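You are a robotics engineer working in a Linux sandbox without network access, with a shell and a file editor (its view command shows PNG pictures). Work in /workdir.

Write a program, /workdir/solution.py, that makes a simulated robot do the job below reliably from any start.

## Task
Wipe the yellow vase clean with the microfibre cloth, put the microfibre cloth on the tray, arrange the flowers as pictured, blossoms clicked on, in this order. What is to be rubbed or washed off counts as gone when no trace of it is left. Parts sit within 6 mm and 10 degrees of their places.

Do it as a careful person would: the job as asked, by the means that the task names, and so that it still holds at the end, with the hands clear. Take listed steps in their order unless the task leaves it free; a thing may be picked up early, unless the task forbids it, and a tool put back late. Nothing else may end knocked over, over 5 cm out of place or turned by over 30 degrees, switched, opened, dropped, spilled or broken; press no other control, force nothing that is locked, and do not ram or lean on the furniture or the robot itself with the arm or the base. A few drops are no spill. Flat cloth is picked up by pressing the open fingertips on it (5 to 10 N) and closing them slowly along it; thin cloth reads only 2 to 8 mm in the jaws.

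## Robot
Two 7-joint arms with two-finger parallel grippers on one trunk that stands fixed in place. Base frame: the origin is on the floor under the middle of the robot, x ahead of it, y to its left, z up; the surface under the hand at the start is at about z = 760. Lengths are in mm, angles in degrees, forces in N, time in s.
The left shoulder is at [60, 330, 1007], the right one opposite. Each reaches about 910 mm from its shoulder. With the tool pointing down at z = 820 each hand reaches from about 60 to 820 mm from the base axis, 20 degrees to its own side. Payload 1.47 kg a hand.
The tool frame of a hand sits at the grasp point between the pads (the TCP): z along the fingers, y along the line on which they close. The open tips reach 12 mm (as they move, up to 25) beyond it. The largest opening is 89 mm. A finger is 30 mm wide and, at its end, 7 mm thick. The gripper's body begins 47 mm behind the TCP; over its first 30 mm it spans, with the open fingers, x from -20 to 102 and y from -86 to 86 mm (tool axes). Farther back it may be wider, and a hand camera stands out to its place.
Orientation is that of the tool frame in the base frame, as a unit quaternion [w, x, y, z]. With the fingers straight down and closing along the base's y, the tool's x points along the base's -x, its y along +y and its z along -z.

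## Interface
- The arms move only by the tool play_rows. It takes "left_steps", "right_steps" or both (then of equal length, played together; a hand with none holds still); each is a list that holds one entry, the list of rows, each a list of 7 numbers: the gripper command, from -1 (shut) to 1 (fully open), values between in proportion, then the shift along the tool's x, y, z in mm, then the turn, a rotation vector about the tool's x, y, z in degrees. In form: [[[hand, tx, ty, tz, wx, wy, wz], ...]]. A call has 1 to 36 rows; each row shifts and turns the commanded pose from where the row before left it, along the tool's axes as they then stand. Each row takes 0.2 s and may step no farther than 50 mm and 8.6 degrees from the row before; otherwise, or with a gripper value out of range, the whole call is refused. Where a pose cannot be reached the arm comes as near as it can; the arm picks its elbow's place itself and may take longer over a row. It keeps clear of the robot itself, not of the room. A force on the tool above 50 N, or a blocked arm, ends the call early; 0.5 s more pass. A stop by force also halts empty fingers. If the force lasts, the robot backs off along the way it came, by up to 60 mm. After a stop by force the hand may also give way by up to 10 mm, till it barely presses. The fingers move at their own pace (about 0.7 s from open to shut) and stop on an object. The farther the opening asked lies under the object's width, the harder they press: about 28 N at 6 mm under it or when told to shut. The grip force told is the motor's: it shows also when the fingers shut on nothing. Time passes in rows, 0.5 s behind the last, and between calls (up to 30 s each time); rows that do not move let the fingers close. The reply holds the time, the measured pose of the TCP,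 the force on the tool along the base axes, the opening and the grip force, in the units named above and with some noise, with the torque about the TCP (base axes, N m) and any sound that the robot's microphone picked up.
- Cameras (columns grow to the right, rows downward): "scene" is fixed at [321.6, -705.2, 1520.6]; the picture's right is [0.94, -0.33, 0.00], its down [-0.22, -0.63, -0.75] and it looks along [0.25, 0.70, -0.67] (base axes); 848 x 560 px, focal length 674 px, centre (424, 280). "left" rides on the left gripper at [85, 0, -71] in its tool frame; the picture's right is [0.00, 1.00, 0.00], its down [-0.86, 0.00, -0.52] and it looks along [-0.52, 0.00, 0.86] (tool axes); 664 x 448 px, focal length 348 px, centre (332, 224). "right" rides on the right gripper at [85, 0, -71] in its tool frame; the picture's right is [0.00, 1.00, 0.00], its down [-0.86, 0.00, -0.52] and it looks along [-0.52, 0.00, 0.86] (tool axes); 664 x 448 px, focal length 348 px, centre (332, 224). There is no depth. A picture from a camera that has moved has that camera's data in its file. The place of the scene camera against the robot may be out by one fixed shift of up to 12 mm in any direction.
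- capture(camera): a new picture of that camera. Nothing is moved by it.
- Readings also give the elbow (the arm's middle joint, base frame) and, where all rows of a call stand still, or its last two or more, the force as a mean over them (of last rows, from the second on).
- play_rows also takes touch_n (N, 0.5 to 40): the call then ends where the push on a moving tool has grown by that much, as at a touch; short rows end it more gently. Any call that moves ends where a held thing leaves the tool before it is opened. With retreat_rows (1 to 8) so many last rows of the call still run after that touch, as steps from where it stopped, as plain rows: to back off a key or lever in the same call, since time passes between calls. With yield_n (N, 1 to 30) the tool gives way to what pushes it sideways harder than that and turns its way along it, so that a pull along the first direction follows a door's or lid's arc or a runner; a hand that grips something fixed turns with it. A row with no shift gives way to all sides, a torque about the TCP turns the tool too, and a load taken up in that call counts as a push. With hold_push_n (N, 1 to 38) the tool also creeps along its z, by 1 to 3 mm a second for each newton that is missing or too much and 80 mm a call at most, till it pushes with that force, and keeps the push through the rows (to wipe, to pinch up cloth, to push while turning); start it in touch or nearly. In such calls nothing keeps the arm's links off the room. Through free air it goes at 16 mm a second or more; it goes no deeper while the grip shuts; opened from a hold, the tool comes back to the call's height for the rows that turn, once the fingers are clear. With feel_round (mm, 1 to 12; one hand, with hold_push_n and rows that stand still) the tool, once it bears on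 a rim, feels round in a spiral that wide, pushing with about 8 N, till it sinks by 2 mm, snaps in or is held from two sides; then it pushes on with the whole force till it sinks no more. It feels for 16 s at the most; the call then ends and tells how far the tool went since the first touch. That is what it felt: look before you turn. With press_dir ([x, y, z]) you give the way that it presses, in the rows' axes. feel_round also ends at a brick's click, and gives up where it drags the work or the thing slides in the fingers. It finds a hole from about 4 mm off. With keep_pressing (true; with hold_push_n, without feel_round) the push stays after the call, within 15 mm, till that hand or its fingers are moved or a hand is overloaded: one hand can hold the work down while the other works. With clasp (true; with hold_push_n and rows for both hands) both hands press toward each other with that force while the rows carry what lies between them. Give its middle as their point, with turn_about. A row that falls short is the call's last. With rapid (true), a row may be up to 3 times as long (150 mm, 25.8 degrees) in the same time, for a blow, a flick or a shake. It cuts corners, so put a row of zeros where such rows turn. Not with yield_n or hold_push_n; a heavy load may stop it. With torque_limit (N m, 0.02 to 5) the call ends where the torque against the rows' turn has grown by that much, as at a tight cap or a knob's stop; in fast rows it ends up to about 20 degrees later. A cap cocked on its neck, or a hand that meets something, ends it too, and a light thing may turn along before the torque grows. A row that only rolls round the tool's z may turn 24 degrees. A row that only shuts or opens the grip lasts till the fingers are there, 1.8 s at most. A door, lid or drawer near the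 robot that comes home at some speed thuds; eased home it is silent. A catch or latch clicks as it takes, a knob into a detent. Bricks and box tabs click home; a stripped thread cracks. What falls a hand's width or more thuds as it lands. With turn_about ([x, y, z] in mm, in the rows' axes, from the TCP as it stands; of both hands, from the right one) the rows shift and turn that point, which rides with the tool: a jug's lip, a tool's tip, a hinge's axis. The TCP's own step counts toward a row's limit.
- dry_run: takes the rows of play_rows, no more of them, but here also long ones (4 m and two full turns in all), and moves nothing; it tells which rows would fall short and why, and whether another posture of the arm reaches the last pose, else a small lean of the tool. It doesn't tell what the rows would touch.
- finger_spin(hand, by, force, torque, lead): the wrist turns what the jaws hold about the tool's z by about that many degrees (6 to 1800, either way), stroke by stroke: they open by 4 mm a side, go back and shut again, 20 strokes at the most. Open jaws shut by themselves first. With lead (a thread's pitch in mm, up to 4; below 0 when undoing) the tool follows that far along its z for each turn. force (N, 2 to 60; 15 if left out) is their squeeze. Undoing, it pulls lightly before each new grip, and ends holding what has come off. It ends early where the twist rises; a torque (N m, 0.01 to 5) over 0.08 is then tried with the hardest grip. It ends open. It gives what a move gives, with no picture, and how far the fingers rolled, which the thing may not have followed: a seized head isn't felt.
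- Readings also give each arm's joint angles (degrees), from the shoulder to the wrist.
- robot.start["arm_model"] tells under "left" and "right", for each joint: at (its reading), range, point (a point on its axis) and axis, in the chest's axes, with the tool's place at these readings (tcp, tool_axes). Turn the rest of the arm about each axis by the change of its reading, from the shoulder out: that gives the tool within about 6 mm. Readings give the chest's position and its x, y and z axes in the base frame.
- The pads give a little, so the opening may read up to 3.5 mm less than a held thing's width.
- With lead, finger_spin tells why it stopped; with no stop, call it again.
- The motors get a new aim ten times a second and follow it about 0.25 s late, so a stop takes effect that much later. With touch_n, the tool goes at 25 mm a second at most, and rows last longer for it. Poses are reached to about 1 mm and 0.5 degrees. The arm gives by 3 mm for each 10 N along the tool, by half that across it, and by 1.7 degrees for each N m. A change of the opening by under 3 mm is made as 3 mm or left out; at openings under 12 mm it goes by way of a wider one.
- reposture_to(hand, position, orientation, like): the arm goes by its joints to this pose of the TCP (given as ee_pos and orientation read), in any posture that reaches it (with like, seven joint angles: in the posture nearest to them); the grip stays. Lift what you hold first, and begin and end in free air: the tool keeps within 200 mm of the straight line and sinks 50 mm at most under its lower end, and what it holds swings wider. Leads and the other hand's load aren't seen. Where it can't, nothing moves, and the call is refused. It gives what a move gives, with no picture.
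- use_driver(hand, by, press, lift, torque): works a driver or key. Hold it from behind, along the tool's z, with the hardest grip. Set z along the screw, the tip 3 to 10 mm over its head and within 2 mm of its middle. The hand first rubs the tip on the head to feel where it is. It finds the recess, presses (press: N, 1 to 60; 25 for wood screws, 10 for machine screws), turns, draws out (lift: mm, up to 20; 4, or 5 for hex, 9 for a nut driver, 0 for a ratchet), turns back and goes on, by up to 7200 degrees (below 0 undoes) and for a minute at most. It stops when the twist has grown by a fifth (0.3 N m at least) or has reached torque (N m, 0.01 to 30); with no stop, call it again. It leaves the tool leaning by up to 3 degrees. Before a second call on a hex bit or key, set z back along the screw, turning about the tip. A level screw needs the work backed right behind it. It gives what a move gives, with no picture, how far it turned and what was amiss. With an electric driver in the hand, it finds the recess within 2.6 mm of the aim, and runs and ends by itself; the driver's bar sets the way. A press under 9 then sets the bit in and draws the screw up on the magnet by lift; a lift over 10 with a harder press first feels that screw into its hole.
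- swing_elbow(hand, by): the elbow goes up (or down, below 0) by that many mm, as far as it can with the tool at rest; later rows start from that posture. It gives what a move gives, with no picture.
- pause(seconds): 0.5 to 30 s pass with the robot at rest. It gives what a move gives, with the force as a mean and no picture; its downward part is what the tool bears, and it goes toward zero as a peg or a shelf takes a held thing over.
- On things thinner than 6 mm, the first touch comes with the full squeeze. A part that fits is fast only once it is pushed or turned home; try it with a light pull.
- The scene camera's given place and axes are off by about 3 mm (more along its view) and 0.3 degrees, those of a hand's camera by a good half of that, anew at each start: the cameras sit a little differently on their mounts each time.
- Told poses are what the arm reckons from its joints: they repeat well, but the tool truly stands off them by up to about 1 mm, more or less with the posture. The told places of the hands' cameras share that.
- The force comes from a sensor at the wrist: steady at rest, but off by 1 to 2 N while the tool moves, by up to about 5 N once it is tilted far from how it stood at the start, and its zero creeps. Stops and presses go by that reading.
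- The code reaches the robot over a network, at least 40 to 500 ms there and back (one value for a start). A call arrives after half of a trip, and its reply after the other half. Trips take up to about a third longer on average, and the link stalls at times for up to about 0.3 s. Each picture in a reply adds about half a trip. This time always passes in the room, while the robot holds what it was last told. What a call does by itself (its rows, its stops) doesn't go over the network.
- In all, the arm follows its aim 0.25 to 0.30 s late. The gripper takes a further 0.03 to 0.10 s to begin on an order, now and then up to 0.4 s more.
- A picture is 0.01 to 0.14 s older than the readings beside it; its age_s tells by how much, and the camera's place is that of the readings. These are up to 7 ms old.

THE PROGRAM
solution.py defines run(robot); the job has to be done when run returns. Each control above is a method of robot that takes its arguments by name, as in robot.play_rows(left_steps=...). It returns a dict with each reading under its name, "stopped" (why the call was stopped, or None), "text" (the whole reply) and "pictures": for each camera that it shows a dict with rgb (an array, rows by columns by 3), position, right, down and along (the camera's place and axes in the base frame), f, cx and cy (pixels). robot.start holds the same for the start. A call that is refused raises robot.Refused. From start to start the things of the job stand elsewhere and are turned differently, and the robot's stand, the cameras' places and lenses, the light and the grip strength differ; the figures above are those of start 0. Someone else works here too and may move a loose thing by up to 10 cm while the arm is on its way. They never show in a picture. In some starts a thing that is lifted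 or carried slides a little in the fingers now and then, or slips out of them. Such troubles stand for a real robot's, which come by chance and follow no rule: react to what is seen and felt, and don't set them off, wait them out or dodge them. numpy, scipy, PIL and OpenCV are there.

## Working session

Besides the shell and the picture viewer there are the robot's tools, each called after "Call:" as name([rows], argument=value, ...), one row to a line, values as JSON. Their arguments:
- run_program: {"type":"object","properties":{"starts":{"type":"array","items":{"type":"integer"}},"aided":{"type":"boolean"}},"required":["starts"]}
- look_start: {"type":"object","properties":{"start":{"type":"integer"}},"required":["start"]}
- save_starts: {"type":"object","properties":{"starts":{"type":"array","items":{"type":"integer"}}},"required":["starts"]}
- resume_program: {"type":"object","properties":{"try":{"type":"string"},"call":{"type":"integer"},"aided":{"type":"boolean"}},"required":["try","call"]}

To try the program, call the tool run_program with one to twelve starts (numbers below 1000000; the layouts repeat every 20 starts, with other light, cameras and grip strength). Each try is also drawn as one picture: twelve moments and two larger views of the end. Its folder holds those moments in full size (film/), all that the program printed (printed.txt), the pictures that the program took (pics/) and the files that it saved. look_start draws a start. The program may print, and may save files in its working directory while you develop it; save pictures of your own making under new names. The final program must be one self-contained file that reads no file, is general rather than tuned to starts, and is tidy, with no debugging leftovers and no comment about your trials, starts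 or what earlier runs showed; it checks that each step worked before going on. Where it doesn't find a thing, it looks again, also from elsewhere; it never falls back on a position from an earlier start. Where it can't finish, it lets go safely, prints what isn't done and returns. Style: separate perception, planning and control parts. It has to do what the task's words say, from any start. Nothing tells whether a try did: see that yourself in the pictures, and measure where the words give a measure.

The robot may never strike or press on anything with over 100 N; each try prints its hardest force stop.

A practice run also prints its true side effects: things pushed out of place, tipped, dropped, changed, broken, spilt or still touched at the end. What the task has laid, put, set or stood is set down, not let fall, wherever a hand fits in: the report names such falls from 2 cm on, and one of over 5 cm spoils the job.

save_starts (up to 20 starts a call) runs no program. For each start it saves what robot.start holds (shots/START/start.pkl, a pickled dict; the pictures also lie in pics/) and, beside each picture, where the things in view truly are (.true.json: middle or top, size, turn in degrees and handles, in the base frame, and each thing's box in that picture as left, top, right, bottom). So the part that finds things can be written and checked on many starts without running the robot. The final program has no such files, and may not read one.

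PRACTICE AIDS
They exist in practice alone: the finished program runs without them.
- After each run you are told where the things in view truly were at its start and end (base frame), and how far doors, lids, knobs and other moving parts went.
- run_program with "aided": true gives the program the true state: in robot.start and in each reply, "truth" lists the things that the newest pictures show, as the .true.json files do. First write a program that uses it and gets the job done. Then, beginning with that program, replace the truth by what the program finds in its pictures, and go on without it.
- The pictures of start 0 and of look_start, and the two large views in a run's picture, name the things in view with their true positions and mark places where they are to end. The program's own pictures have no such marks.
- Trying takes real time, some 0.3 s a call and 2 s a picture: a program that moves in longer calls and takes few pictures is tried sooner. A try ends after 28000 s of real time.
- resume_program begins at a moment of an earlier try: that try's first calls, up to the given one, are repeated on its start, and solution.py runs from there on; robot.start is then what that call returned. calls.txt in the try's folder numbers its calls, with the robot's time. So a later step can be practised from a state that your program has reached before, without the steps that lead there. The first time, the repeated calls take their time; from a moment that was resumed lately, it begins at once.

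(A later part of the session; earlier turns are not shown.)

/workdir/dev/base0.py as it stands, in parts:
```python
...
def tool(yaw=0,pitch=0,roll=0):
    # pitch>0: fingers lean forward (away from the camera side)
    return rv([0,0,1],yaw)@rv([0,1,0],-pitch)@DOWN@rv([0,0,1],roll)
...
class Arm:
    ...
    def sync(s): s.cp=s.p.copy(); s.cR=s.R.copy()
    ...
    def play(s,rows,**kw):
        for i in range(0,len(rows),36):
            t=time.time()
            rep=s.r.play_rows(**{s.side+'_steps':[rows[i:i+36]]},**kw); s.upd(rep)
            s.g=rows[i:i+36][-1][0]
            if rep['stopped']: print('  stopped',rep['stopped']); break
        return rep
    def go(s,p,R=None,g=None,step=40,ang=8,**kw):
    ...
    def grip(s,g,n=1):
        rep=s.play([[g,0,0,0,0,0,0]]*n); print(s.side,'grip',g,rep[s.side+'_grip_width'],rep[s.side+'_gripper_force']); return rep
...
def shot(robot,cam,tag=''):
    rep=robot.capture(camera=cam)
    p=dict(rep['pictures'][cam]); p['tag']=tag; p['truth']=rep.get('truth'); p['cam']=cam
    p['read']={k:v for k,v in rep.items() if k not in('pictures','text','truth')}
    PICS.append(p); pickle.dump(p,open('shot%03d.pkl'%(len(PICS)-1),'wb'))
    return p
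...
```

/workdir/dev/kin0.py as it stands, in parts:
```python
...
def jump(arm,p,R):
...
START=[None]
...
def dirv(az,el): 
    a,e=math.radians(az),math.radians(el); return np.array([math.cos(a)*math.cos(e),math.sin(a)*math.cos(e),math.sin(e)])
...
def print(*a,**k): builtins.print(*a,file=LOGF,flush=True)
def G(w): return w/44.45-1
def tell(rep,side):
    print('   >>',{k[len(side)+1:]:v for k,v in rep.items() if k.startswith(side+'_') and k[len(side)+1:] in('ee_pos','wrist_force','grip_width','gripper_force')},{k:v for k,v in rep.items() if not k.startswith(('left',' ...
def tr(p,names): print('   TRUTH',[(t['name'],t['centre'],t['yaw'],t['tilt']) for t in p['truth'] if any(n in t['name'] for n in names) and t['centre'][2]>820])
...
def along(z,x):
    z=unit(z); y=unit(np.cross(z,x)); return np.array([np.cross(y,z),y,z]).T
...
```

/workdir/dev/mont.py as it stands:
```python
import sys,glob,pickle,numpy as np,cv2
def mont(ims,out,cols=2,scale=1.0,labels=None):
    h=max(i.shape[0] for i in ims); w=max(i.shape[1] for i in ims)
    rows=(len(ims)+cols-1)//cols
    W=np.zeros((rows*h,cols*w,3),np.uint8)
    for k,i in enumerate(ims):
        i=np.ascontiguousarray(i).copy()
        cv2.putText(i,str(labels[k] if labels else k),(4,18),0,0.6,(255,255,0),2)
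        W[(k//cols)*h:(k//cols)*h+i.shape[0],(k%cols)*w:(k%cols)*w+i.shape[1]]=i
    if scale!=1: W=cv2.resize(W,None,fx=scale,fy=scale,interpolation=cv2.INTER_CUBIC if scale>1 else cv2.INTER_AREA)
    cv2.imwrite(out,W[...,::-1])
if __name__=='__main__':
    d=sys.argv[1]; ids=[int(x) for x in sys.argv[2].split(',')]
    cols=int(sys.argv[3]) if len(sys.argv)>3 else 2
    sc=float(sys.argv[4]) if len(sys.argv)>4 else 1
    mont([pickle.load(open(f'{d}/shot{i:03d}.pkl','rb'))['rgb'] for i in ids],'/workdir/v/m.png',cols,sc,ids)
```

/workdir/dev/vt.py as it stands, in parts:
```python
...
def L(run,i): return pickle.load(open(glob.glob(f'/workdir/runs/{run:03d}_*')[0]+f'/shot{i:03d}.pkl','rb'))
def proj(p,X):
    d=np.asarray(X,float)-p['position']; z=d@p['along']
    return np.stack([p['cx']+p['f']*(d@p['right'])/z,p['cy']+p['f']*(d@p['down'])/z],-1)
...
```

```bash
cd /workdir; cut -c1-400 runs/008_start16/log.txt | sed 's/ q \[.*//'; tail -1 runs/008_start16/calls.txt; cat > dev/all.py <<'EOF'
import sys,glob,pickle,cv2
from mont import mont
d=glob.glob('/workdir/runs/%03d_*'%int(sys.argv[1]))[0]
fs=sorted(glob.glob(d+'/shot*.pkl'))
if len(sys.argv)>2 and sys.argv[2]!='-': fs=[fs[int(i)] for i in sys.argv[2].split(',') if int(i)<len(fs)]
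w=int(sys.argv[4]) if len(sys.argv)>4 else 498
mont([cv2.resize(pickle.load(open(f,'rb'))['rgb'],(w,int(w*448/664)),interpolation=cv2.INTER_AREA) for f in fs],'/workdir/v/m.png',int(sys.argv[3]) if len(sys.argv)>3 else 3,1,[f[-7:-4] for f in fs])
EOF
cd dev; python3 all.py 8
```

```text
left jump [655. 212. 900.] err 0.6 like [11. 30. -0. 88.  0. 63. 11.] e 0.0 got [11.4, 29.8, -0.1, 87.5, 0.1, 62.8, 11.1] t 3.9 real 5.9 None
left go [655. 212. 825.] err 1.8 0.1 F [0.5, -0.1, 1.1] w 60.0 t 4.9
  stopped stopped in row 11 (left hand): the force on the tool changed by as much as was asked; the commanded pose now lies on the row's line, as far along as the tool got
left go [655. 212. 775.] err 21.6 0.1 F [0.8, 0.1, 3.1] w 59.6 t 7.7
   >> {'ee_pos': [655.8, 211.2, 796.6], 'wrist_force': [0.8, 0.1, 3.1], 'grip_width': 59.6, 'gripper_force': 0.0} {'time_s': 7.7}
   >> {'ee_pos': [656.6, 211.4, 800.0], 'wrist_force': [0.1, -0.8, 7.4], 'grip_width': 15.6, 'gripper_force': 21.0} {'time_s': 11.5}
  CLOTH [{'centre': [661.0, 212.0, 778.0], 'corners': [[711.0, 162.0, 769.0], [708.0, 265.0, 776.0], [596.0, 248.0, 780.0], [619.0, 163.0, 786.0]], 'top_z': 806.0, 'own_corners': [[607.0, 257.0, 768.0], [604.0, 248.0, 774.0], [596.0, 248.0, 780.0], [615.0, 258.0, 788.0]], 'lies_open': 0.18}]
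   resync [-1.2  0.7 -4.7]
left go [655. 212. 860.] err 4.9 0.3 F [0.0, 0.0, 0.0] w 15.2 t 13.4
  CLOTH [{'centre': [657.0, 213.0, 822.0], 'corners': [[708.0, 171.0, 805.0], [698.0, 262.0, 803.0], [594.0, 248.0, 815.0], [606.0, 176.0, 808.0]], 'top_z': 858.0, 'own_corners': [[600.0, 226.0, 787.0], [601.0, 240.0, 805.0], [594.0, 248.0, 815.0], [606.0, 252.0, 808.0]], 'lies_open': 0.15}]
left go [ 655.  212. 1020.] err 0.8 0.3 F [0.1, 0.3, -0.5] w 15.2 t 16.0
   >> {'ee_pos': [654.9, 211.5, 1019.4], 'wrist_force': [0.1, 0.3, -0.5], 'grip_width': 15.2, 'gripper_force': 19.3} {'time_s': 16.0}
  CLOTH [{'centre': [658.0, 212.0, 986.0], 'corners': [[709.0, 170.0, 969.0], [699.0, 261.0, 968.0], [595.0, 246.0, 979.0], [607.0, 174.0, 972.0]], 'top_z': 1022.0, 'own_corners': [[601.0, 225.0, 951.0], [602.0, 239.0, 969.0], [595.0, 246.0, 979.0], [607.0, 250.0, 972.0]], 'lies_open': 0.15}]
right jump [ 561.3  100.3 1045.1] err 0.9 like [ 37.  10.   8. 114.  54.   4. 122.] e 0.0 got [39.9, 10.3, 5.0, 113.6, 55.8, 4.4, 120.5] t 22.4 real 70.8 None
left go [ 420.  300. 1020.] err 0.9 0.2 F [-0.3, -1.0, 0.3] w 14.8 t 25.0
  CLOTH [{'centre': [444.0, 287.0, 999.0], 'corners': [[505.0, 308.0, 1015.0], [405.0, 330.0, 974.0], [395.0, 290.0, 976.0], [461.0, 226.0, 1024.0]], 'top_z': 1053.0, 'own_corners': [[439.0, 301.0, 933.0], [435.0, 318.0, 944.0], [427.0, 332.0, 946.0], [441.0, 327.0, 950.0]], 'lies_open': 0.12}]
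right jump [ 404.7  124.8 1069.9] err 0.6 like [ 48.  -5.  -2. 122.  55.  35. 103.] e 0.0 got [38.4, -5.4, 7.8, 121.8, 56.1, 35.1, 102.2] t 26.9 real 18.2 None
17 27.0 s capture
```

View /workdir/v/m.png

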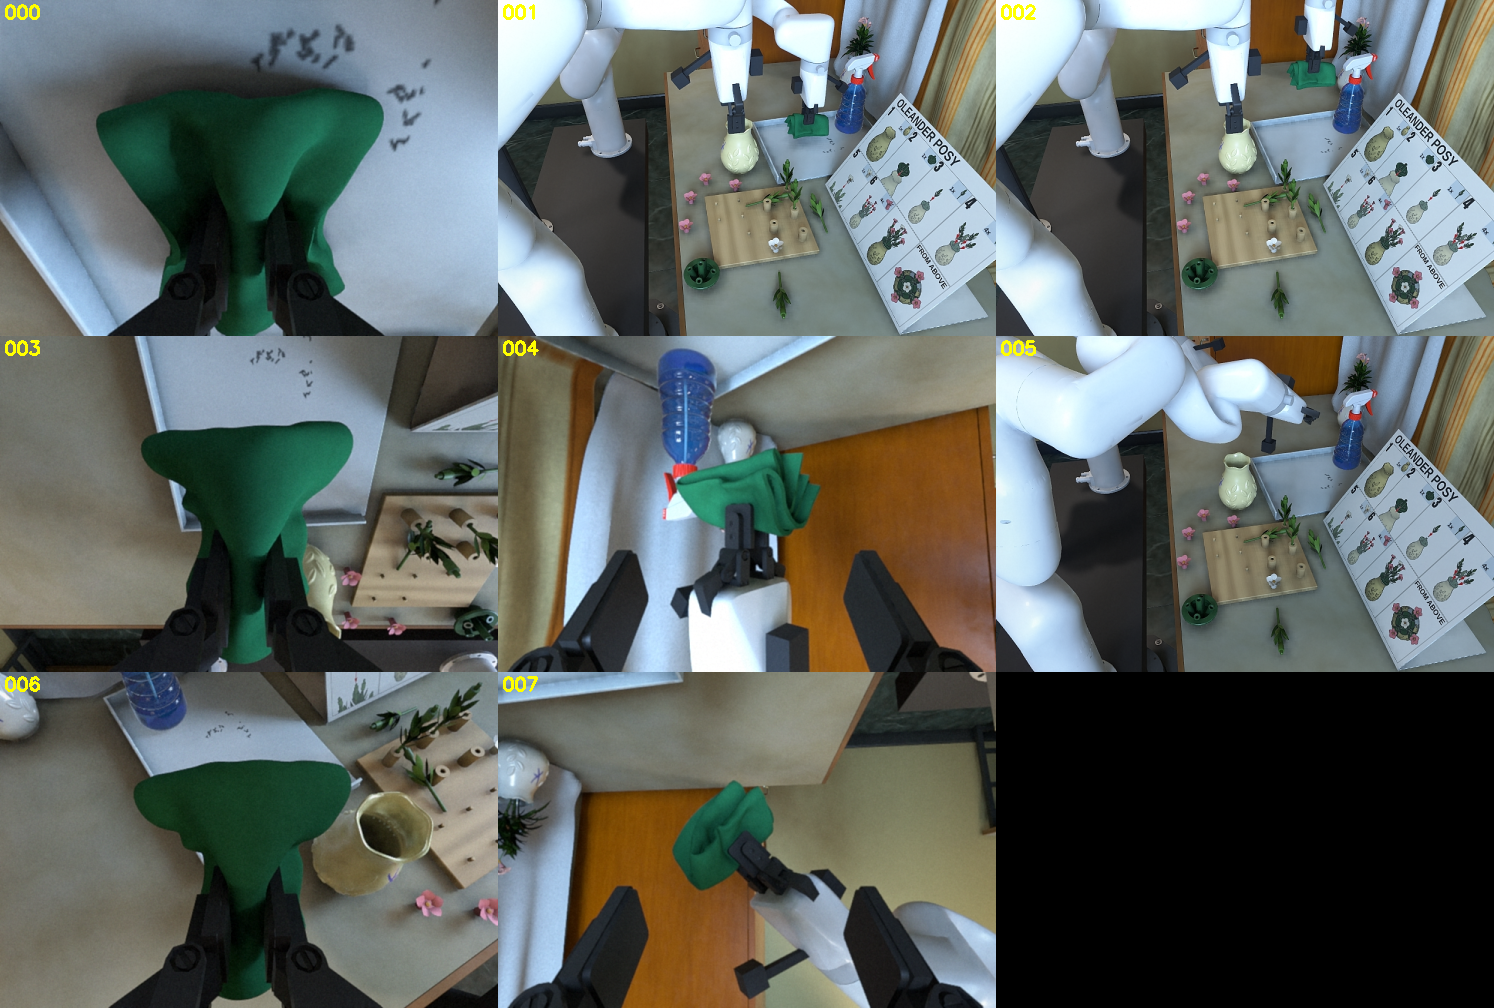

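```bash
cd /workdir/dev && cat >> vt.py <<'EOF'
def truth(s):
    out={}
    for c in ['scene','right','left']:
        for t in json.load(open(f'/workdir/shots/{s}/pics/000_{c}.true.json'))['things']:
            out[(t['name'],tuple(t.get('centre',t.get('top'))))]=t
    return list(out.values())
def S0(s): return pickle.load(open(f'/workdir/shots/{s}/start.pkl','rb'))
def crop(p,X,h=60,s=4,gain=1.3):
    u,v=proj(p,X).round().astype(int); im=cv2.copyMakeBorder(p['rgb'],400,400,400,400,0)[v+400-h:v+400+h,u+400-h:u+400+h]
    return cv2.resize((255*(im/255.)**(1/gain)).astype(np.uint8),None,fx=s,fy=s,interpolation=cv2.INTER_CUBIC)
EOF
python3 - <<'EOF'
from vt import *
PZ=[0,10,25,45,60,75,90,105,120,130,140];PR=[28,38,47,51.5,50,46,40,34,31,31.5,35]
def unwrap(p,V,yaw):
    az=np.radians(yaw-90+np.arange(-70,70,0.6)); z=np.arange(140,20,-0.5); r=np.interp(z,PZ,PR)
    X=np.stack([V[0]+r[:,None]*np.cos(az),V[1]+r[:,None]*np.sin(az),760+z[:,None]+0*az],-1)
    uv=(proj(p,X)-0.5).astype(np.float32); return cv2.remap(p['rgb'],uv[...,0],uv[...,1],cv2.INTER_CUBIC)
ims=[]
for s in range(20):
    v=[t for t in truth(s) if t['name']=='yellow vase'][0]; st=S0(s)
    c=min(['left','right'],key=lambda c:abs(st['pictures'][c]['position'][1]-v['centre'][1]))
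    ims.append(unwrap(st['pictures'][c],v['centre'],v['yaw']))
ims.append(unwrap(L(4,17),(433,135),-83))
mont(ims,'/workdir/v/m.png',7,0.9)
EOF
```

```text
(no output)
```

View /workdir/v/m.png

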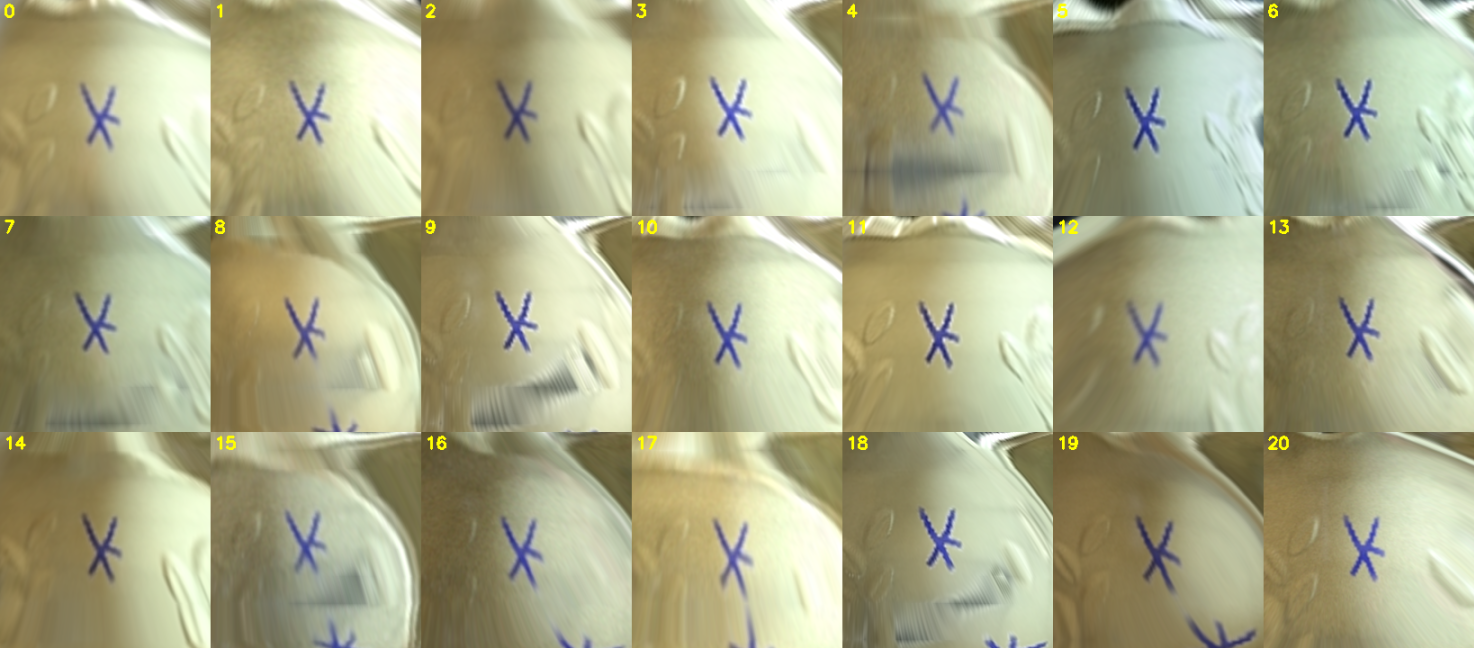

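```bash
cd /workdir/dev && cat > e7.py <<'EOF'
def cl(p): print('  CLOTH',[{k:v for k,v in t.items() if k!='name'} for t in p['truth'] if 'cloth' in t['name']]); tr(p,['vase'])
PZ=[0,10,25,45,60,75,90,105,120,130,140];PR=[28,38,47,51.5,50,46,40,34,31,31.5,35]
def run(robot):
    START[0]=robot.start
    r=Arm(robot,'right'); l=Arm(robot,'left')
    V=np.array([433,135,0.]); C=np.array([655,215,0.]); am=-83-90-4
    R=tool(0,0,180)
    jump(l,C+[0,0,900],R)
    Rr=tool(50)
    jump(r,V+[0,0,960],Rr); r.go(V+[0,0,903],Rr); tell(r.grip(-1),'right'); cl(shot(robot,'right'))
    l.go(C+[0,0,815],R,g=G(60))
    tell(l.go(C+[0,0,775],R,step=5,touch_n=4),'left')
    rows=[[G(w),0,0,0,0,0,0] for w in np.linspace(52,4,7)]+[[-1,0,0,0,0,0,0]]
    tell(l.play(rows,hold_push_n=7),'left'); l.sync()
    Rw=along(dirv(am+180-25,-28),dirv(am+180-25+90,0))
    def surf(az,z,off): 
        return V+[0,0,760+z]+np.interp(z,PZ,PR)*dirv(am+az,0)+off*dirv(am+az,18)-25*Rw[:,2]
    p1=C+[0,0,920]; p2=np.array([430,330,930.]); p3=surf(0,85,70)+[0,50,25]
    R2=l.cR@Rot.from_rotvec(0.6*Rot.from_matrix(l.cR.T@Rw).as_rotvec()).as_matrix()
    rows=l.rows(p1,R,-1,48,8.4,l.cp,l.cR)+l.rows(p2,R2,-1,48,8.4,p1,R)+l.rows(p3,Rw,-1,48,8.4,p2,R2)
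    l.play(rows); l.cp,l.cR=p3,Rw
    l.go(surf(0,85,30),Rw); cl(shot(robot,'right'))
    tell(l.go(surf(0,85,-5),Rw,step=5,touch_n=3),'left'); n=dirv(am,18); print('off',(l.p-surf(0,85,0))@n)
    for k in range(2):
        pts=[surf(a,z,0) for a,z in [(0,85),(0,100),(0,85),(0,70),(0,55),(0,70),(0,85),(0,100),(0,85),(0,70),(0,55),(0,70),(0,85)]]
        rows=[[-1,*map(float,Rw.T@(b-a)),0,0,0] for a,b in zip(pts,pts[1:])]
        rep=l.play(rows,hold_push_n=6+3*k,press_dir=[float(x) for x in Rw.T@-n]); tell(rep,'left'); tell(rep,'right'); print('off',(l.p-surf(0,85,0))@n); l.sync()
        cl(shot(robot,'right'))
        l.go(surf(0,85,70)+[0,30,10],Rw); cl(shot(robot,'right'))
        if k==0: l.go(surf(0,85,15),Rw); tell(l.go(surf(0,85,-5),Rw,step=5,touch_n=3),'left')
EOF
cat base0.py kin0.py am.py e7.py > ../solution.py
```

```text
(no output)
```

Call:
run_program(starts=[16], aided=true)

```text
start 16: the program ran to its end; ended at 31 s after 22 calls; force stops 0; side effects: posy vase is still touched; green cloth is still touched; picture: runs/009_start16/film.png
truly, at the start (base frame, mm): microfibre cloth middle [660.0, 216.0, 775.0], its own corners [[600.0, 276.0, 768.0], [598.0, 266.0, 774.0], [590.0, 264.0, 780.0], [606.0, 277.0, 785.0]], 27% lying open; yellow vase middle [433.0, 135.0, 832.0], turned -83.0 degrees; tray top [697.0, 184.0, 765.0], turned -87.0 degrees; stem holder middle [290.0, -218.0, 788.0], turned 73.0 degrees; sprig middle [528.0, -19.0, 831.0], turned -90.0 degrees; sprig middle [528.0, -89.0, 831.0], turned -90.0 degrees; sprig middle [595.0, -89.0, 773.0], turned -142.0 degrees; sprig middle [477.0, -36.0, 785.0], turned 89.0 degrees; sprig middle [447.0, -289.0, 773.0], turned 26.0 degrees; white blossom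 middle [461.0, -179.0, 783.0], turned 77.0 degrees; pink blossom middle [406.0, 39.0, 771.0], turned -73.0 degrees; pink blossom middle [286.0, 15.0, 771.0], turned -65.0 degrees; pink blossom middle [331.0, 78.0, 771.0], turned -105.0 degrees; pink blossom middle [268.0, -76.0, 771.0], turned 3.0 degrees; flower stand middle [440.0, -90.0, 780.0], turned -90.0 degrees; spray head middle [807.0, 251.0, 890.0], turned -175.0 degrees
truly, at the end (base frame, mm): microfibre cloth middle [380.0, 169.0, 843.0], its own corners [[356.0, 132.0, 805.0], [350.0, 127.0, 813.0], [340.0, 122.0, 815.0], [336.0, 146.0, 810.0]], 12% lying open; yellow vase middle [433.0, 134.0, 832.0], turned -82.0 degrees; tray top [697.0, 184.0, 765.0], turned -87.0 degrees; stem holder middle [290.0, -218.0, 788.0], turned 73.0 degrees; sprig middle [528.0, -19.0, 831.0], turned -90.0 degrees; sprig middle [528.0, -89.0, 831.0], turned -90.0 degrees; sprig middle [595.0, -89.0, 773.0], turned -142.0 degrees; sprig middle [477.0, -36.0, 785.0], turned 89.0 degrees; sprig middle [447.0, -289.0, 773.0], turned 26.0 degrees; white blossom middle [461.0, -179.0, 783.0], turned 77.0 degrees; pink blossom middle [406.0, 39.0, 771.0], turned -73.0 degrees; pink blossom middle [286.0, 15.0, 771.0], turned -65.0 degrees; pink blossom middle [331.0, 78.0, 771.0], turned -105.0 degrees; pink blossom middle [268.0, -76.0, 771.0], turned 3.0 degrees; flower stand middle [440.0, -90.0, 780.0], turned -90.0 degrees; tray middle [697.0, 184.0, 772.0], turned -87.0 degrees
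```

```bash
cd /workdir; cut -c1-300 runs/009_start16/log.txt ; tail -1 runs/009_start16/calls.txt; cd dev; python3 all.py 9
```

```text
left jump [655. 215. 900.] err 0.4 like [11. 30. -0. 88.  0. 63. 11.] e 0.0 got [11.4, 29.8, -0.6, 87.5, 0.2, 62.8, 10.9] t 3.9 real 3.1 None
right jump [433. 135. 960.] err 0.2 like [  45.   25.    8.   85.   -3.   70. -173.] e 18.9 got [41.0, 25.6, 13.2, 84.6, -6.0, 70.5, -175.2] t 5.5 real 1.8 None
right go [433. 135. 903.] err 0.4 0.2 F [-0.2, 0.0, 0.3] w 88.8 t 6.5 q [40.4, 27.9, 13.4, 90.8, -7.1, 62.0, -174.3]
right grip -1 71.2 22.3
   >> {'ee_pos': [432.7, 134.7, 902.6], 'wrist_force': [-0.1, -0.2, 0.2], 'grip_width': 71.2, 'gripper_force': 22.3} {'time_s': 8.3}
  CLOTH [{'centre': [660.0, 216.0, 775.0], 'corners': [[718.0, 158.0, 768.0], [714.0, 280.0, 777.0], [600.0, 276.0, 768.0], [606.0, 149.0, 785.0]], 'top_z': 791.0, 'own_corners': [[600.0, 276.0, 768.0], [598.0, 266.0, 774.0], [590.0, 264.0, 780.0], [606.0, 277.0, 785.0]], 'lies_open': 0.27}]
   TRUTH [('yellow vase', [433.0, 135.0, 832.0], -83.0, 0)]
left go [655. 215. 815.] err 0.6 0.2 F [0.1, -0.5, 0.5] w 60.0 t 9.8 q [11.4, 35.8, -0.5, 92.5, 0.2, 51.8, 10.8]
  stopped stopped in row 6 (left hand): the force on the tool changed by as much as was asked; the commanded pose now lies on the row's line, as far along as the tool got
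left go [655. 215. 775.] err 22.0 0.1 F [0.2, -0.2, 3.0] w 59.6 t 11.7 q [11.4, 37.6, -0.5, 92.9, 0.2, 49.5, 10.8]
   >> {'ee_pos': [655.9, 214.6, 797.0], 'wrist_force': [0.2, -0.2, 3.0], 'grip_width': 59.6, 'gripper_force': 0.0} {'time_s': 11.7}
   >> {'ee_pos': [657.2, 215.3, 799.7], 'wrist_force': [0.6, 1.0, 7.3], 'grip_width': 13.6, 'gripper_force': 22.1} {'time_s': 15.1}
   resync [58.8 95.6 -2.7]
left go [342.1 139.6 866. ] err 112.3 23.7 F [-0.2, -0.9, -0.1] w 12.4 t 19.6 q [-1.0, -25.3, 20.6, 167.3, 122.3, 19.3, -47.7]
  CLOTH [{'centre': [423.0, 226.0, 838.0], 'corners': [[489.0, 234.0, 852.0], [430.0, 279.0, 844.0], [366.0, 202.0, 839.0], [413.0, 169.0, 862.0]], 'top_z': 869.0, 'own_corners': [[397.0, 187.0, 795.0], [383.0, 204.0, 801.0], [368.0, 208.0, 804.0], [375.0, 221.0, 800.0]], 'lies_open': 0.14}]
   TRUTH [('yellow vase', [433.0, 135.0, 832.0], -82.0, 0)]
  stopped stopped in row 8 (left hand): the force on the tool changed by as much as was asked; the commanded pose now lies on the row's line, as far along as the tool got
left go [375.3 141.3 855.2] err 70.9 16.3 F [-0.8, 1.0, 0.2] w 12.4 t 21.9 q [-3.4, -26.4, 29.0, 168.4, 144.0, 21.7, -56.9]
   >> {'ee_pos': [393.2, 209.7, 861.2], 'wrist_force': [-0.8, 1.0, 0.2], 'grip_width': 12.4, 'gripper_force': 20.3} {'time_s': 21.9}
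off -23.509558130006035
   >> {'ee_pos': [401.7, 209.9, 857.9], 'wrist_force': [-1.5, 1.3, 0.4], 'grip_width': 12.4, 'gripper_force': 20.3} {'time_s': 25.0}
   >> {'ee_pos': [433.1, 133.6, 902.7], 'wrist_force': [0.6, -2.1, 0.8], 'grip_width': 71.2, 'gripper_force': 21.9} {'time_s': 25.0}
off -32.612170676229304
  CLOTH [{'centre': [424.0, 205.0, 834.0], 'corners': [[487.0, 215.0, 839.0], [436.0, 257.0, 838.0], [370.0, 197.0, 806.0], [389.0, 158.0, 846.0]], 'top_z': 870.0, 'own_corners': [[389.0, 201.0, 796.0], [381.0, 197.0, 803.0], [370.0, 197.0, 806.0], [379.0, 220.0, 815.0]], 'lies_open': 0.12}]
   TRUTH [('yellow vase', [433.0, 133.0, 832.0], -82.0, 0)]
   resync [ 48.4  18.8 -14.4]
left go [304.1 167.6 888.4] err 53.9 7.2 F [-0.2, -0.8, -0.2] w 12.4 t 26.2 q [5.8, -39.8, 36.9, 174.8, 167.6, 18.0, -56.8]
  CLOTH [{'centre': [377.0, 179.0, 851.0], 'corners': [[437.0, 199.0, 857.0], [383.0, 234.0, 852.0], [328.0, 141.0, 857.0], [379.0, 120.0, 869.0]], 'top_z': 883.0, 'own_corners': [[351.0, 146.0, 812.0], [344.0, 143.0, 820.0], [332.0, 139.0, 821.0], [332.0, 162.0, 816.0]], 'lies_open': 0.12}]
   TRUTH [('yellow vase', [433.0, 134.0, 832.0], -82.0, 0)]
   resync [-2.7 35.3  9. ]
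left go [356.3 140.3 861.4] err 36.5 5.5 F [-0.5, -0.2, 0.1] w 12.4 t 27.3 q [2.9, -38.5, 42.6, 173.6, 175.4, 19.1, -59.9]
   resync [-22.4  33.5  15. ]
left go [375.3 141.3 855.2] err 43.0 5.4 F [-0.1, -0.5, 0.4] w 12.4 t 28.1 q [2.9, -38.5, 42.7, 173.6, 175.6, 19.2, -59.8]
   >> {'ee_pos': [352.9, 174.8, 870.2], 'wrist_force': [-0.1, -0.5, 0.4], 'grip_width': 12.4, 'gripper_force': 20.7} {'time_s': 28.1}
   >> {'ee_pos': [356.7, 175.5, 864.7], 'wrist_force': [-0.2, -0.5, 0.0], 'grip_width': 12.4, 'gripper_force': 19.7} {'time_s': 29.4}
   >> {'ee_pos': [432.7, 134.1, 902.8], 'wrist_force': [-1.2, -0.5, 0.4], 'grip_width': 71.2, 'gripper_force': 21.6} {'time_s': 29.4}
off 13.940276729627232
  CLOTH [{'centre': [380.0, 169.0, 843.0], 'corners': [[437.0, 189.0, 849.0], [384.0, 224.0, 844.0], [334.0, 127.0, 850.0], [385.0, 109.0, 862.0]], 'top_z': 876.0, 'own_corners': [[356.0, 132.0, 805.0], [350.0, 127.0, 813.0], [340.0, 122.0, 815.0], [336.0, 146.0, 810.0]], 'lies_open': 0.12}]
   TRUTH [('yellow vase', [433.0, 134.0, 832.0], -82.0, 0)]
   resync [ 52.7   7.9 -23.6]
left go [304.1 167.6 888.4] err 58.3 5.4 F [-0.1, -0.6, 0.1] w 12.4 t 30.4 q [0.7, -36.6, 43.8, 173.4, 175.9, 21.2, -60.8]
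  CLOTH [{'centre': [380.0, 169.0, 843.0], 'corners': [[437.0, 189.0, 849.0], [384.0, 224.0, 844.0], [334.0, 127.0, 850.0], [385.0, 109.0, 862.0]], 'top_z': 876.0, 'own_corners': [[356.0, 132.0, 805.0], [350.0, 127.0, 813.0], [340.0, 122.0, 815.0], [336.0, 146.0, 810.0]], 'lies_open': 0.12}]
   TRUTH [('yellow vase', [433.0, 134.0, 832.0], -82.0, 0)]
22 30.5 s capture
```

View /workdir/v/m.png

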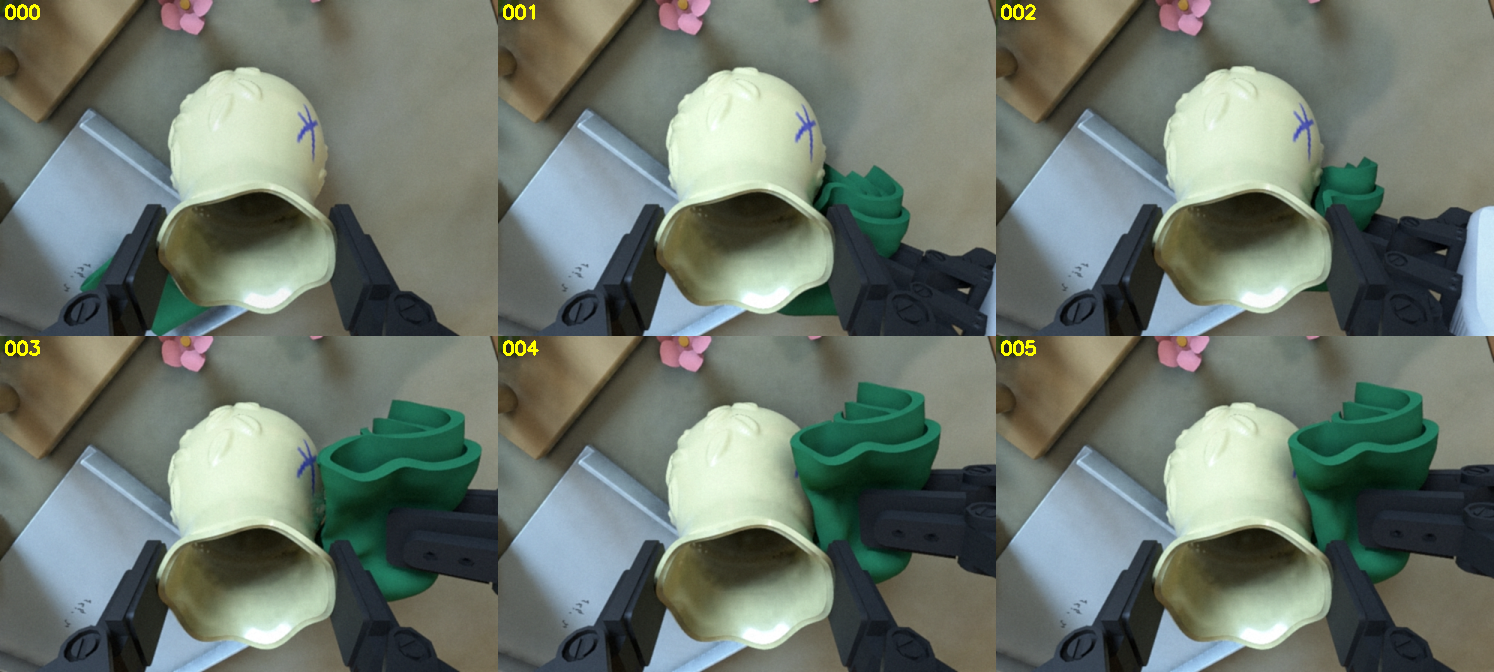

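```bash
cd /workdir; ls; ls dev runs; wc -l dev/*.py; cat dev/base0.py dev/kin0.py
```

```text
dev
pics
runs
shots
solution.py
start0
v
dev:
all.py
am.py
base0.py
e1.py
e2.py
e3.py
e4.py
e5.py
e6.py
e7.py
kin0.py
mont.py
t1.py
t2.py
vt.py

runs:
002_start0
003_start16
004_start16
005_start16
006_start16
007_start16
008_start16
009_start16
    7 dev/all.py
    1 dev/am.py
   68 dev/base0.py
   22 dev/e1.py
   25 dev/e2.py
   17 dev/e3.py
   23 dev/e4.py
   40 dev/e5.py
   16 dev/e6.py
   30 dev/e7.py
   74 dev/kin0.py
   16 dev/mont.py
   11 dev/t1.py
   32 dev/t2.py
   41 dev/vt.py
  423 total
import math, time, pickle
import numpy as np
import cv2
from scipy.spatial.transform import Rotation as Rot

def unit(v):
    v=np.asarray(v,float); return v/np.linalg.norm(v)
def q2R(q): return Rot.from_quat([q[1],q[2],q[3],q[0]]).as_matrix()
def R2q(R):
    x,y,z,w=Rot.from_matrix(R).as_quat(); return [w,x,y,z]
def rv(axis,deg): return Rot.from_rotvec(unit(axis)*math.radians(deg)).as_matrix()
DOWN=np.array([[-1.,0,0],[0,1,0],[0,0,-1]])
def tool(yaw=0,pitch=0,roll=0):
    # pitch>0: fingers lean forward (away from the camera side)
    return rv([0,0,1],yaw)@rv([0,1,0],-pitch)@DOWN@rv([0,0,1],roll)
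CAMP=np.array([85.,0,-71]); CAMA=unit([-0.5183,0,0.8552])
class Arm:
    def __init__(s,robot,side):
        s.r=robot; s.side=side; s.g=1.0; s.upd(robot.start); s.sync()
    def upd(s,rep):
        s.rep=rep
        if s.side+'_ee_pos' in rep:
            s.p=np.array(rep[s.side+'_ee_pos'],float); s.R=q2R(rep[s.side+'_orientation'])
    def sync(s): s.cp=s.p.copy(); s.cR=s.R.copy()
    def rows(s,p,R,g=None,step=40,ang=8,p0=None,R0=None):
        p0=s.p if p0 is None else p0; R0=s.R if R0 is None else R0
        g=s.g if g is None else g
        w=Rot.from_matrix(R0.T@R).as_rotvec()
        n=max(1,math.ceil(np.linalg.norm(p-p0)/step),math.ceil(np.degrees(np.linalg.norm(w))/ang))
        out=[]
        for i in range(n):
            Ri=R0@Rot.from_rotvec(w*i/n).as_matrix()
            out.append([g,*(Ri.T@(p-p0)/n),*np.degrees(w/n)])
        return [[float(x) for x in r] for r in out]
    def play(s,rows,**kw):
        for i in range(0,len(rows),36):
            t=time.time()
            rep=s.r.play_rows(**{s.side+'_steps':[rows[i:i+36]]},**kw); s.upd(rep)
            s.g=rows[i:i+36][-1][0]
            if rep['stopped']: print('  stopped',rep['stopped']); break
        return rep
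    def go(s,p,R=None,g=None,step=40,ang=8,**kw):
        R=s.cR if R is None else R
        p=np.asarray(p,float)
        rep=s.play(s.rows(p,R,g,step,ang,s.cp,s.cR),**kw)
        s.cp,s.cR=p.copy(),R.copy()
        if rep['stopped'] or kw.get('hold_push_n'): s.sync()
        elif np.linalg.norm(s.p-p)>2.5 and np.linalg.norm(rep[s.side+'_wrist_force'])<3: print('   resync',(s.p-p).round(1)); s.sync()
        e=np.linalg.norm(s.p-p); ea=np.degrees(Rot.from_matrix(s.R.T@R).magnitude())
        print(s.side,'go',np.round(p,1),'err %.1f %.1f'%(e,ea),'F',rep[s.side+'_wrist_force'],'w',rep[s.side+'_grip_width'],'t',rep['time_s'],'q',rep.get(s.side+'_joint angles'))
        return rep
    def grip(s,g,n=1):
        rep=s.play([[g,0,0,0,0,0,0]]*n); print(s.side,'grip',g,rep[s.side+'_grip_width'],rep[s.side+'_gripper_force']); return rep
    def viewpose(s,target,R,dist,up=0):
        # camera axis (raised by 'up' degrees) through the target
        d=rv([0,1,0],up)@CAMA
        return np.asarray(target,float)-R@(CAMP+d*dist)
PICS=[]
def shot(robot,cam,tag=''):
    rep=robot.capture(camera=cam)
    p=dict(rep['pictures'][cam]); p['tag']=tag; p['truth']=rep.get('truth'); p['cam']=cam
    p['read']={k:v for k,v in rep.items() if k not in('pictures','text','truth')}
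    PICS.append(p); pickle.dump(p,open('shot%03d.pkl'%(len(PICS)-1),'wb'))
    return p
def things(robot,name): 
    tr=robot.start['truth']
    tr=tr['things'] if isinstance(tr,dict) else tr
    return [t for t in tr if t['name']==name]
class Kin:
    def __init__(s,start,side):
        m=start['arm_model'][side]; s.side=side
        o=np.array(start['chest position'],float)
        s.at=np.array(m['at'],float); s.lim=np.array(m['range'],float)
        s.pt=np.array(m['point'],float)+o; s.ax=np.array([unit(a) for a in m['axis']])
        s.p0=np.array(m['tcp'],float)+o; s.R0=Rot.from_matrix(np.array(m['tool_axes'],float).T).as_matrix()
        s.K=np.array([np.cross(np.eye(3),a) for a in s.ax]); s.K2=s.K@s.K
    def fk(s,Q):
        Q=np.atleast_2d(Q); n=len(Q); d=np.radians(Q-s.at)
        R=np.tile(np.eye(3),(n,1,1)); t=np.zeros((n,3)); P=np.zeros((n,7,3)); A=np.zeros((n,7,3))
        for i in range(7):
            P[:,i]=R@s.pt[i]+t; A[:,i]=R@s.ax[i]
            R=R@(np.eye(3)+np.sin(d[:,i])[:,None,None]*s.K[i]+(1-np.cos(d[:,i]))[:,None,None]*s.K2[i])
            t=P[:,i]-R@s.pt[i]
        return R@s.p0+t,R@s.R0,P,A
    def ik(s,p,R,Q,iters=40,pull=0.0):
        Q=np.array(np.atleast_2d(Q),float)
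        for it in range(iters):
            pc,Rc,P,A=s.fk(Q)
            e=np.concatenate([(p-pc)/300,Rot.from_matrix(R@Rc.transpose(0,2,1)).as_rotvec()],1)
            J=np.concatenate([np.cross(A,pc[:,None]-P)/300,A],2).transpose(0,2,1)
            Ji=J.transpose(0,2,1)@np.linalg.inv(J@J.transpose(0,2,1)+1e-3*np.eye(6))
            z=np.zeros_like(Q)
            if pull and it<iters-6: z[:,2]=-pull*np.radians(Q[:,2]); z[:,4]=-0.3*pull*np.radians(Q[:,4])
            dq=np.degrees((Ji@(e-(J@z[...,None])[...,0])[...,None])[...,0]+z)
            dq*=np.minimum(1,25/np.maximum(1e-9,abs(dq).max(1)))[:,None]
            Q=np.clip(Q+dq,s.lim[:,0]+2,s.lim[:,1]-2)
        pc,Rc,_,_=s.fk(Q)
        err=np.linalg.norm(p-pc,axis=1)+300*Rot.from_matrix(R@Rc.transpose(0,2,1)).magnitude()
        return Q,err
    def solve(s,p,R):
        w=p-200*R[:,2]-s.pt[0]; az=np.degrees(np.arctan2(w[1],w[0]))*s.ax[0][2]
        Q=np.array([[az,10,0,100,0,70,j] for j in(-120,0,120)])
        Q,e=s.ik(p,R,Q,pull=0.3)
        i=np.argmin(e+0.002*abs(Q[:,4])+0.001*abs(Q[:,6])); return Q[i],e[i]
def jump(arm,p,R):
    k=Kin(START[0],arm.side); p=np.asarray(p,float)
    q,e=k.solve(p,R); t=time.time()
    try:
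        rep=arm.r.reposture_to(hand=arm.side,position=[float(x) for x in p],orientation=[float(x) for x in R2q(R)],like=[float(x) for x in q])
    except arm.r.Refused as ex:
        print('REFUSED',p,q,e,ex); return None
    arm.upd(rep); arm.cp,arm.cR=p.copy(),R.copy(); print(arm.side,'jump',p.round(1),'err %.1f'%np.linalg.norm(arm.p-p),'like',q.round(),'e %.1f'%e,'got',rep[arm.side+'_joint angles'],'t',rep['time_s'],'real %.1f'%(time.time()-t),rep['stopped'])
    return rep
START=[None]
def lookR(d,up=(0,0,1),flip=False):
    # tool orientation whose camera looks along d; camera on the upper side of the tool unless flip
    d=unit(d); right=unit(np.cross(d,up))*(-1 if flip else 1); down=np.cross(d,right)
    C=np.array([[0,1,0],[-0.8552,0,-0.5183],[-0.5183,0,0.8552]]).T
    return Rot.from_matrix(np.array([right,down,d]).T@C.T).as_matrix()
def dirv(az,el): 
    a,e=math.radians(az),math.radians(el); return np.array([math.cos(a)*math.cos(e),math.sin(a)*math.cos(e),math.sin(e)])
LOGF=open('log.txt','w')
import builtins
def print(*a,**k): builtins.print(*a,file=LOGF,flush=True)
def G(w): return w/44.45-1
def tell(rep,side):
    print('   >>',{k[len(side)+1:]:v for k,v in rep.items() if k.startswith(side+'_') and k[len(side)+1:] in('ee_pos','wrist_force','grip_width','gripper_force')},{k:v for k,v in rep.items() if not k.startswith(('left','right','chest','stopped')) and k not in('text','truth','pictures')})
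def tr(p,names): print('   TRUTH',[(t['name'],t['centre'],t['yaw'],t['tilt']) for t in p['truth'] if any(n in t['name'] for n in names) and t['centre'][2]>820])
def view(arm,tgt,az,el,d,tag='',up=8,flip=True):
    R=lookR(dirv(az,-el),up=dirv(az,90-el),flip=flip)
    p=arm.viewpose(tgt,R,d,up)
    if jump(arm,p,R) is not None: return shot(arm.r,arm.side,tag)

def resume(robot):
    START[0]=AM; robot.start=robot.pause(seconds=0.5)
    r=Arm(robot,'right'); l=Arm(robot,'left')
    for a in (r,l): a.g=-1 if robot.start[a.side+'_gripper_force']>3 else G(robot.start[a.side+'_grip_width'])
    return r,l
def along(z,x):
    z=unit(z); y=unit(np.cross(z,x)); return np.array([np.cross(y,z),y,z]).T
def near(p,name,X):
    c=[t for t in p['truth'] if name in t['name']]; return min(c,key=lambda t:np.linalg.norm(np.array(t['centre'])-X))
```

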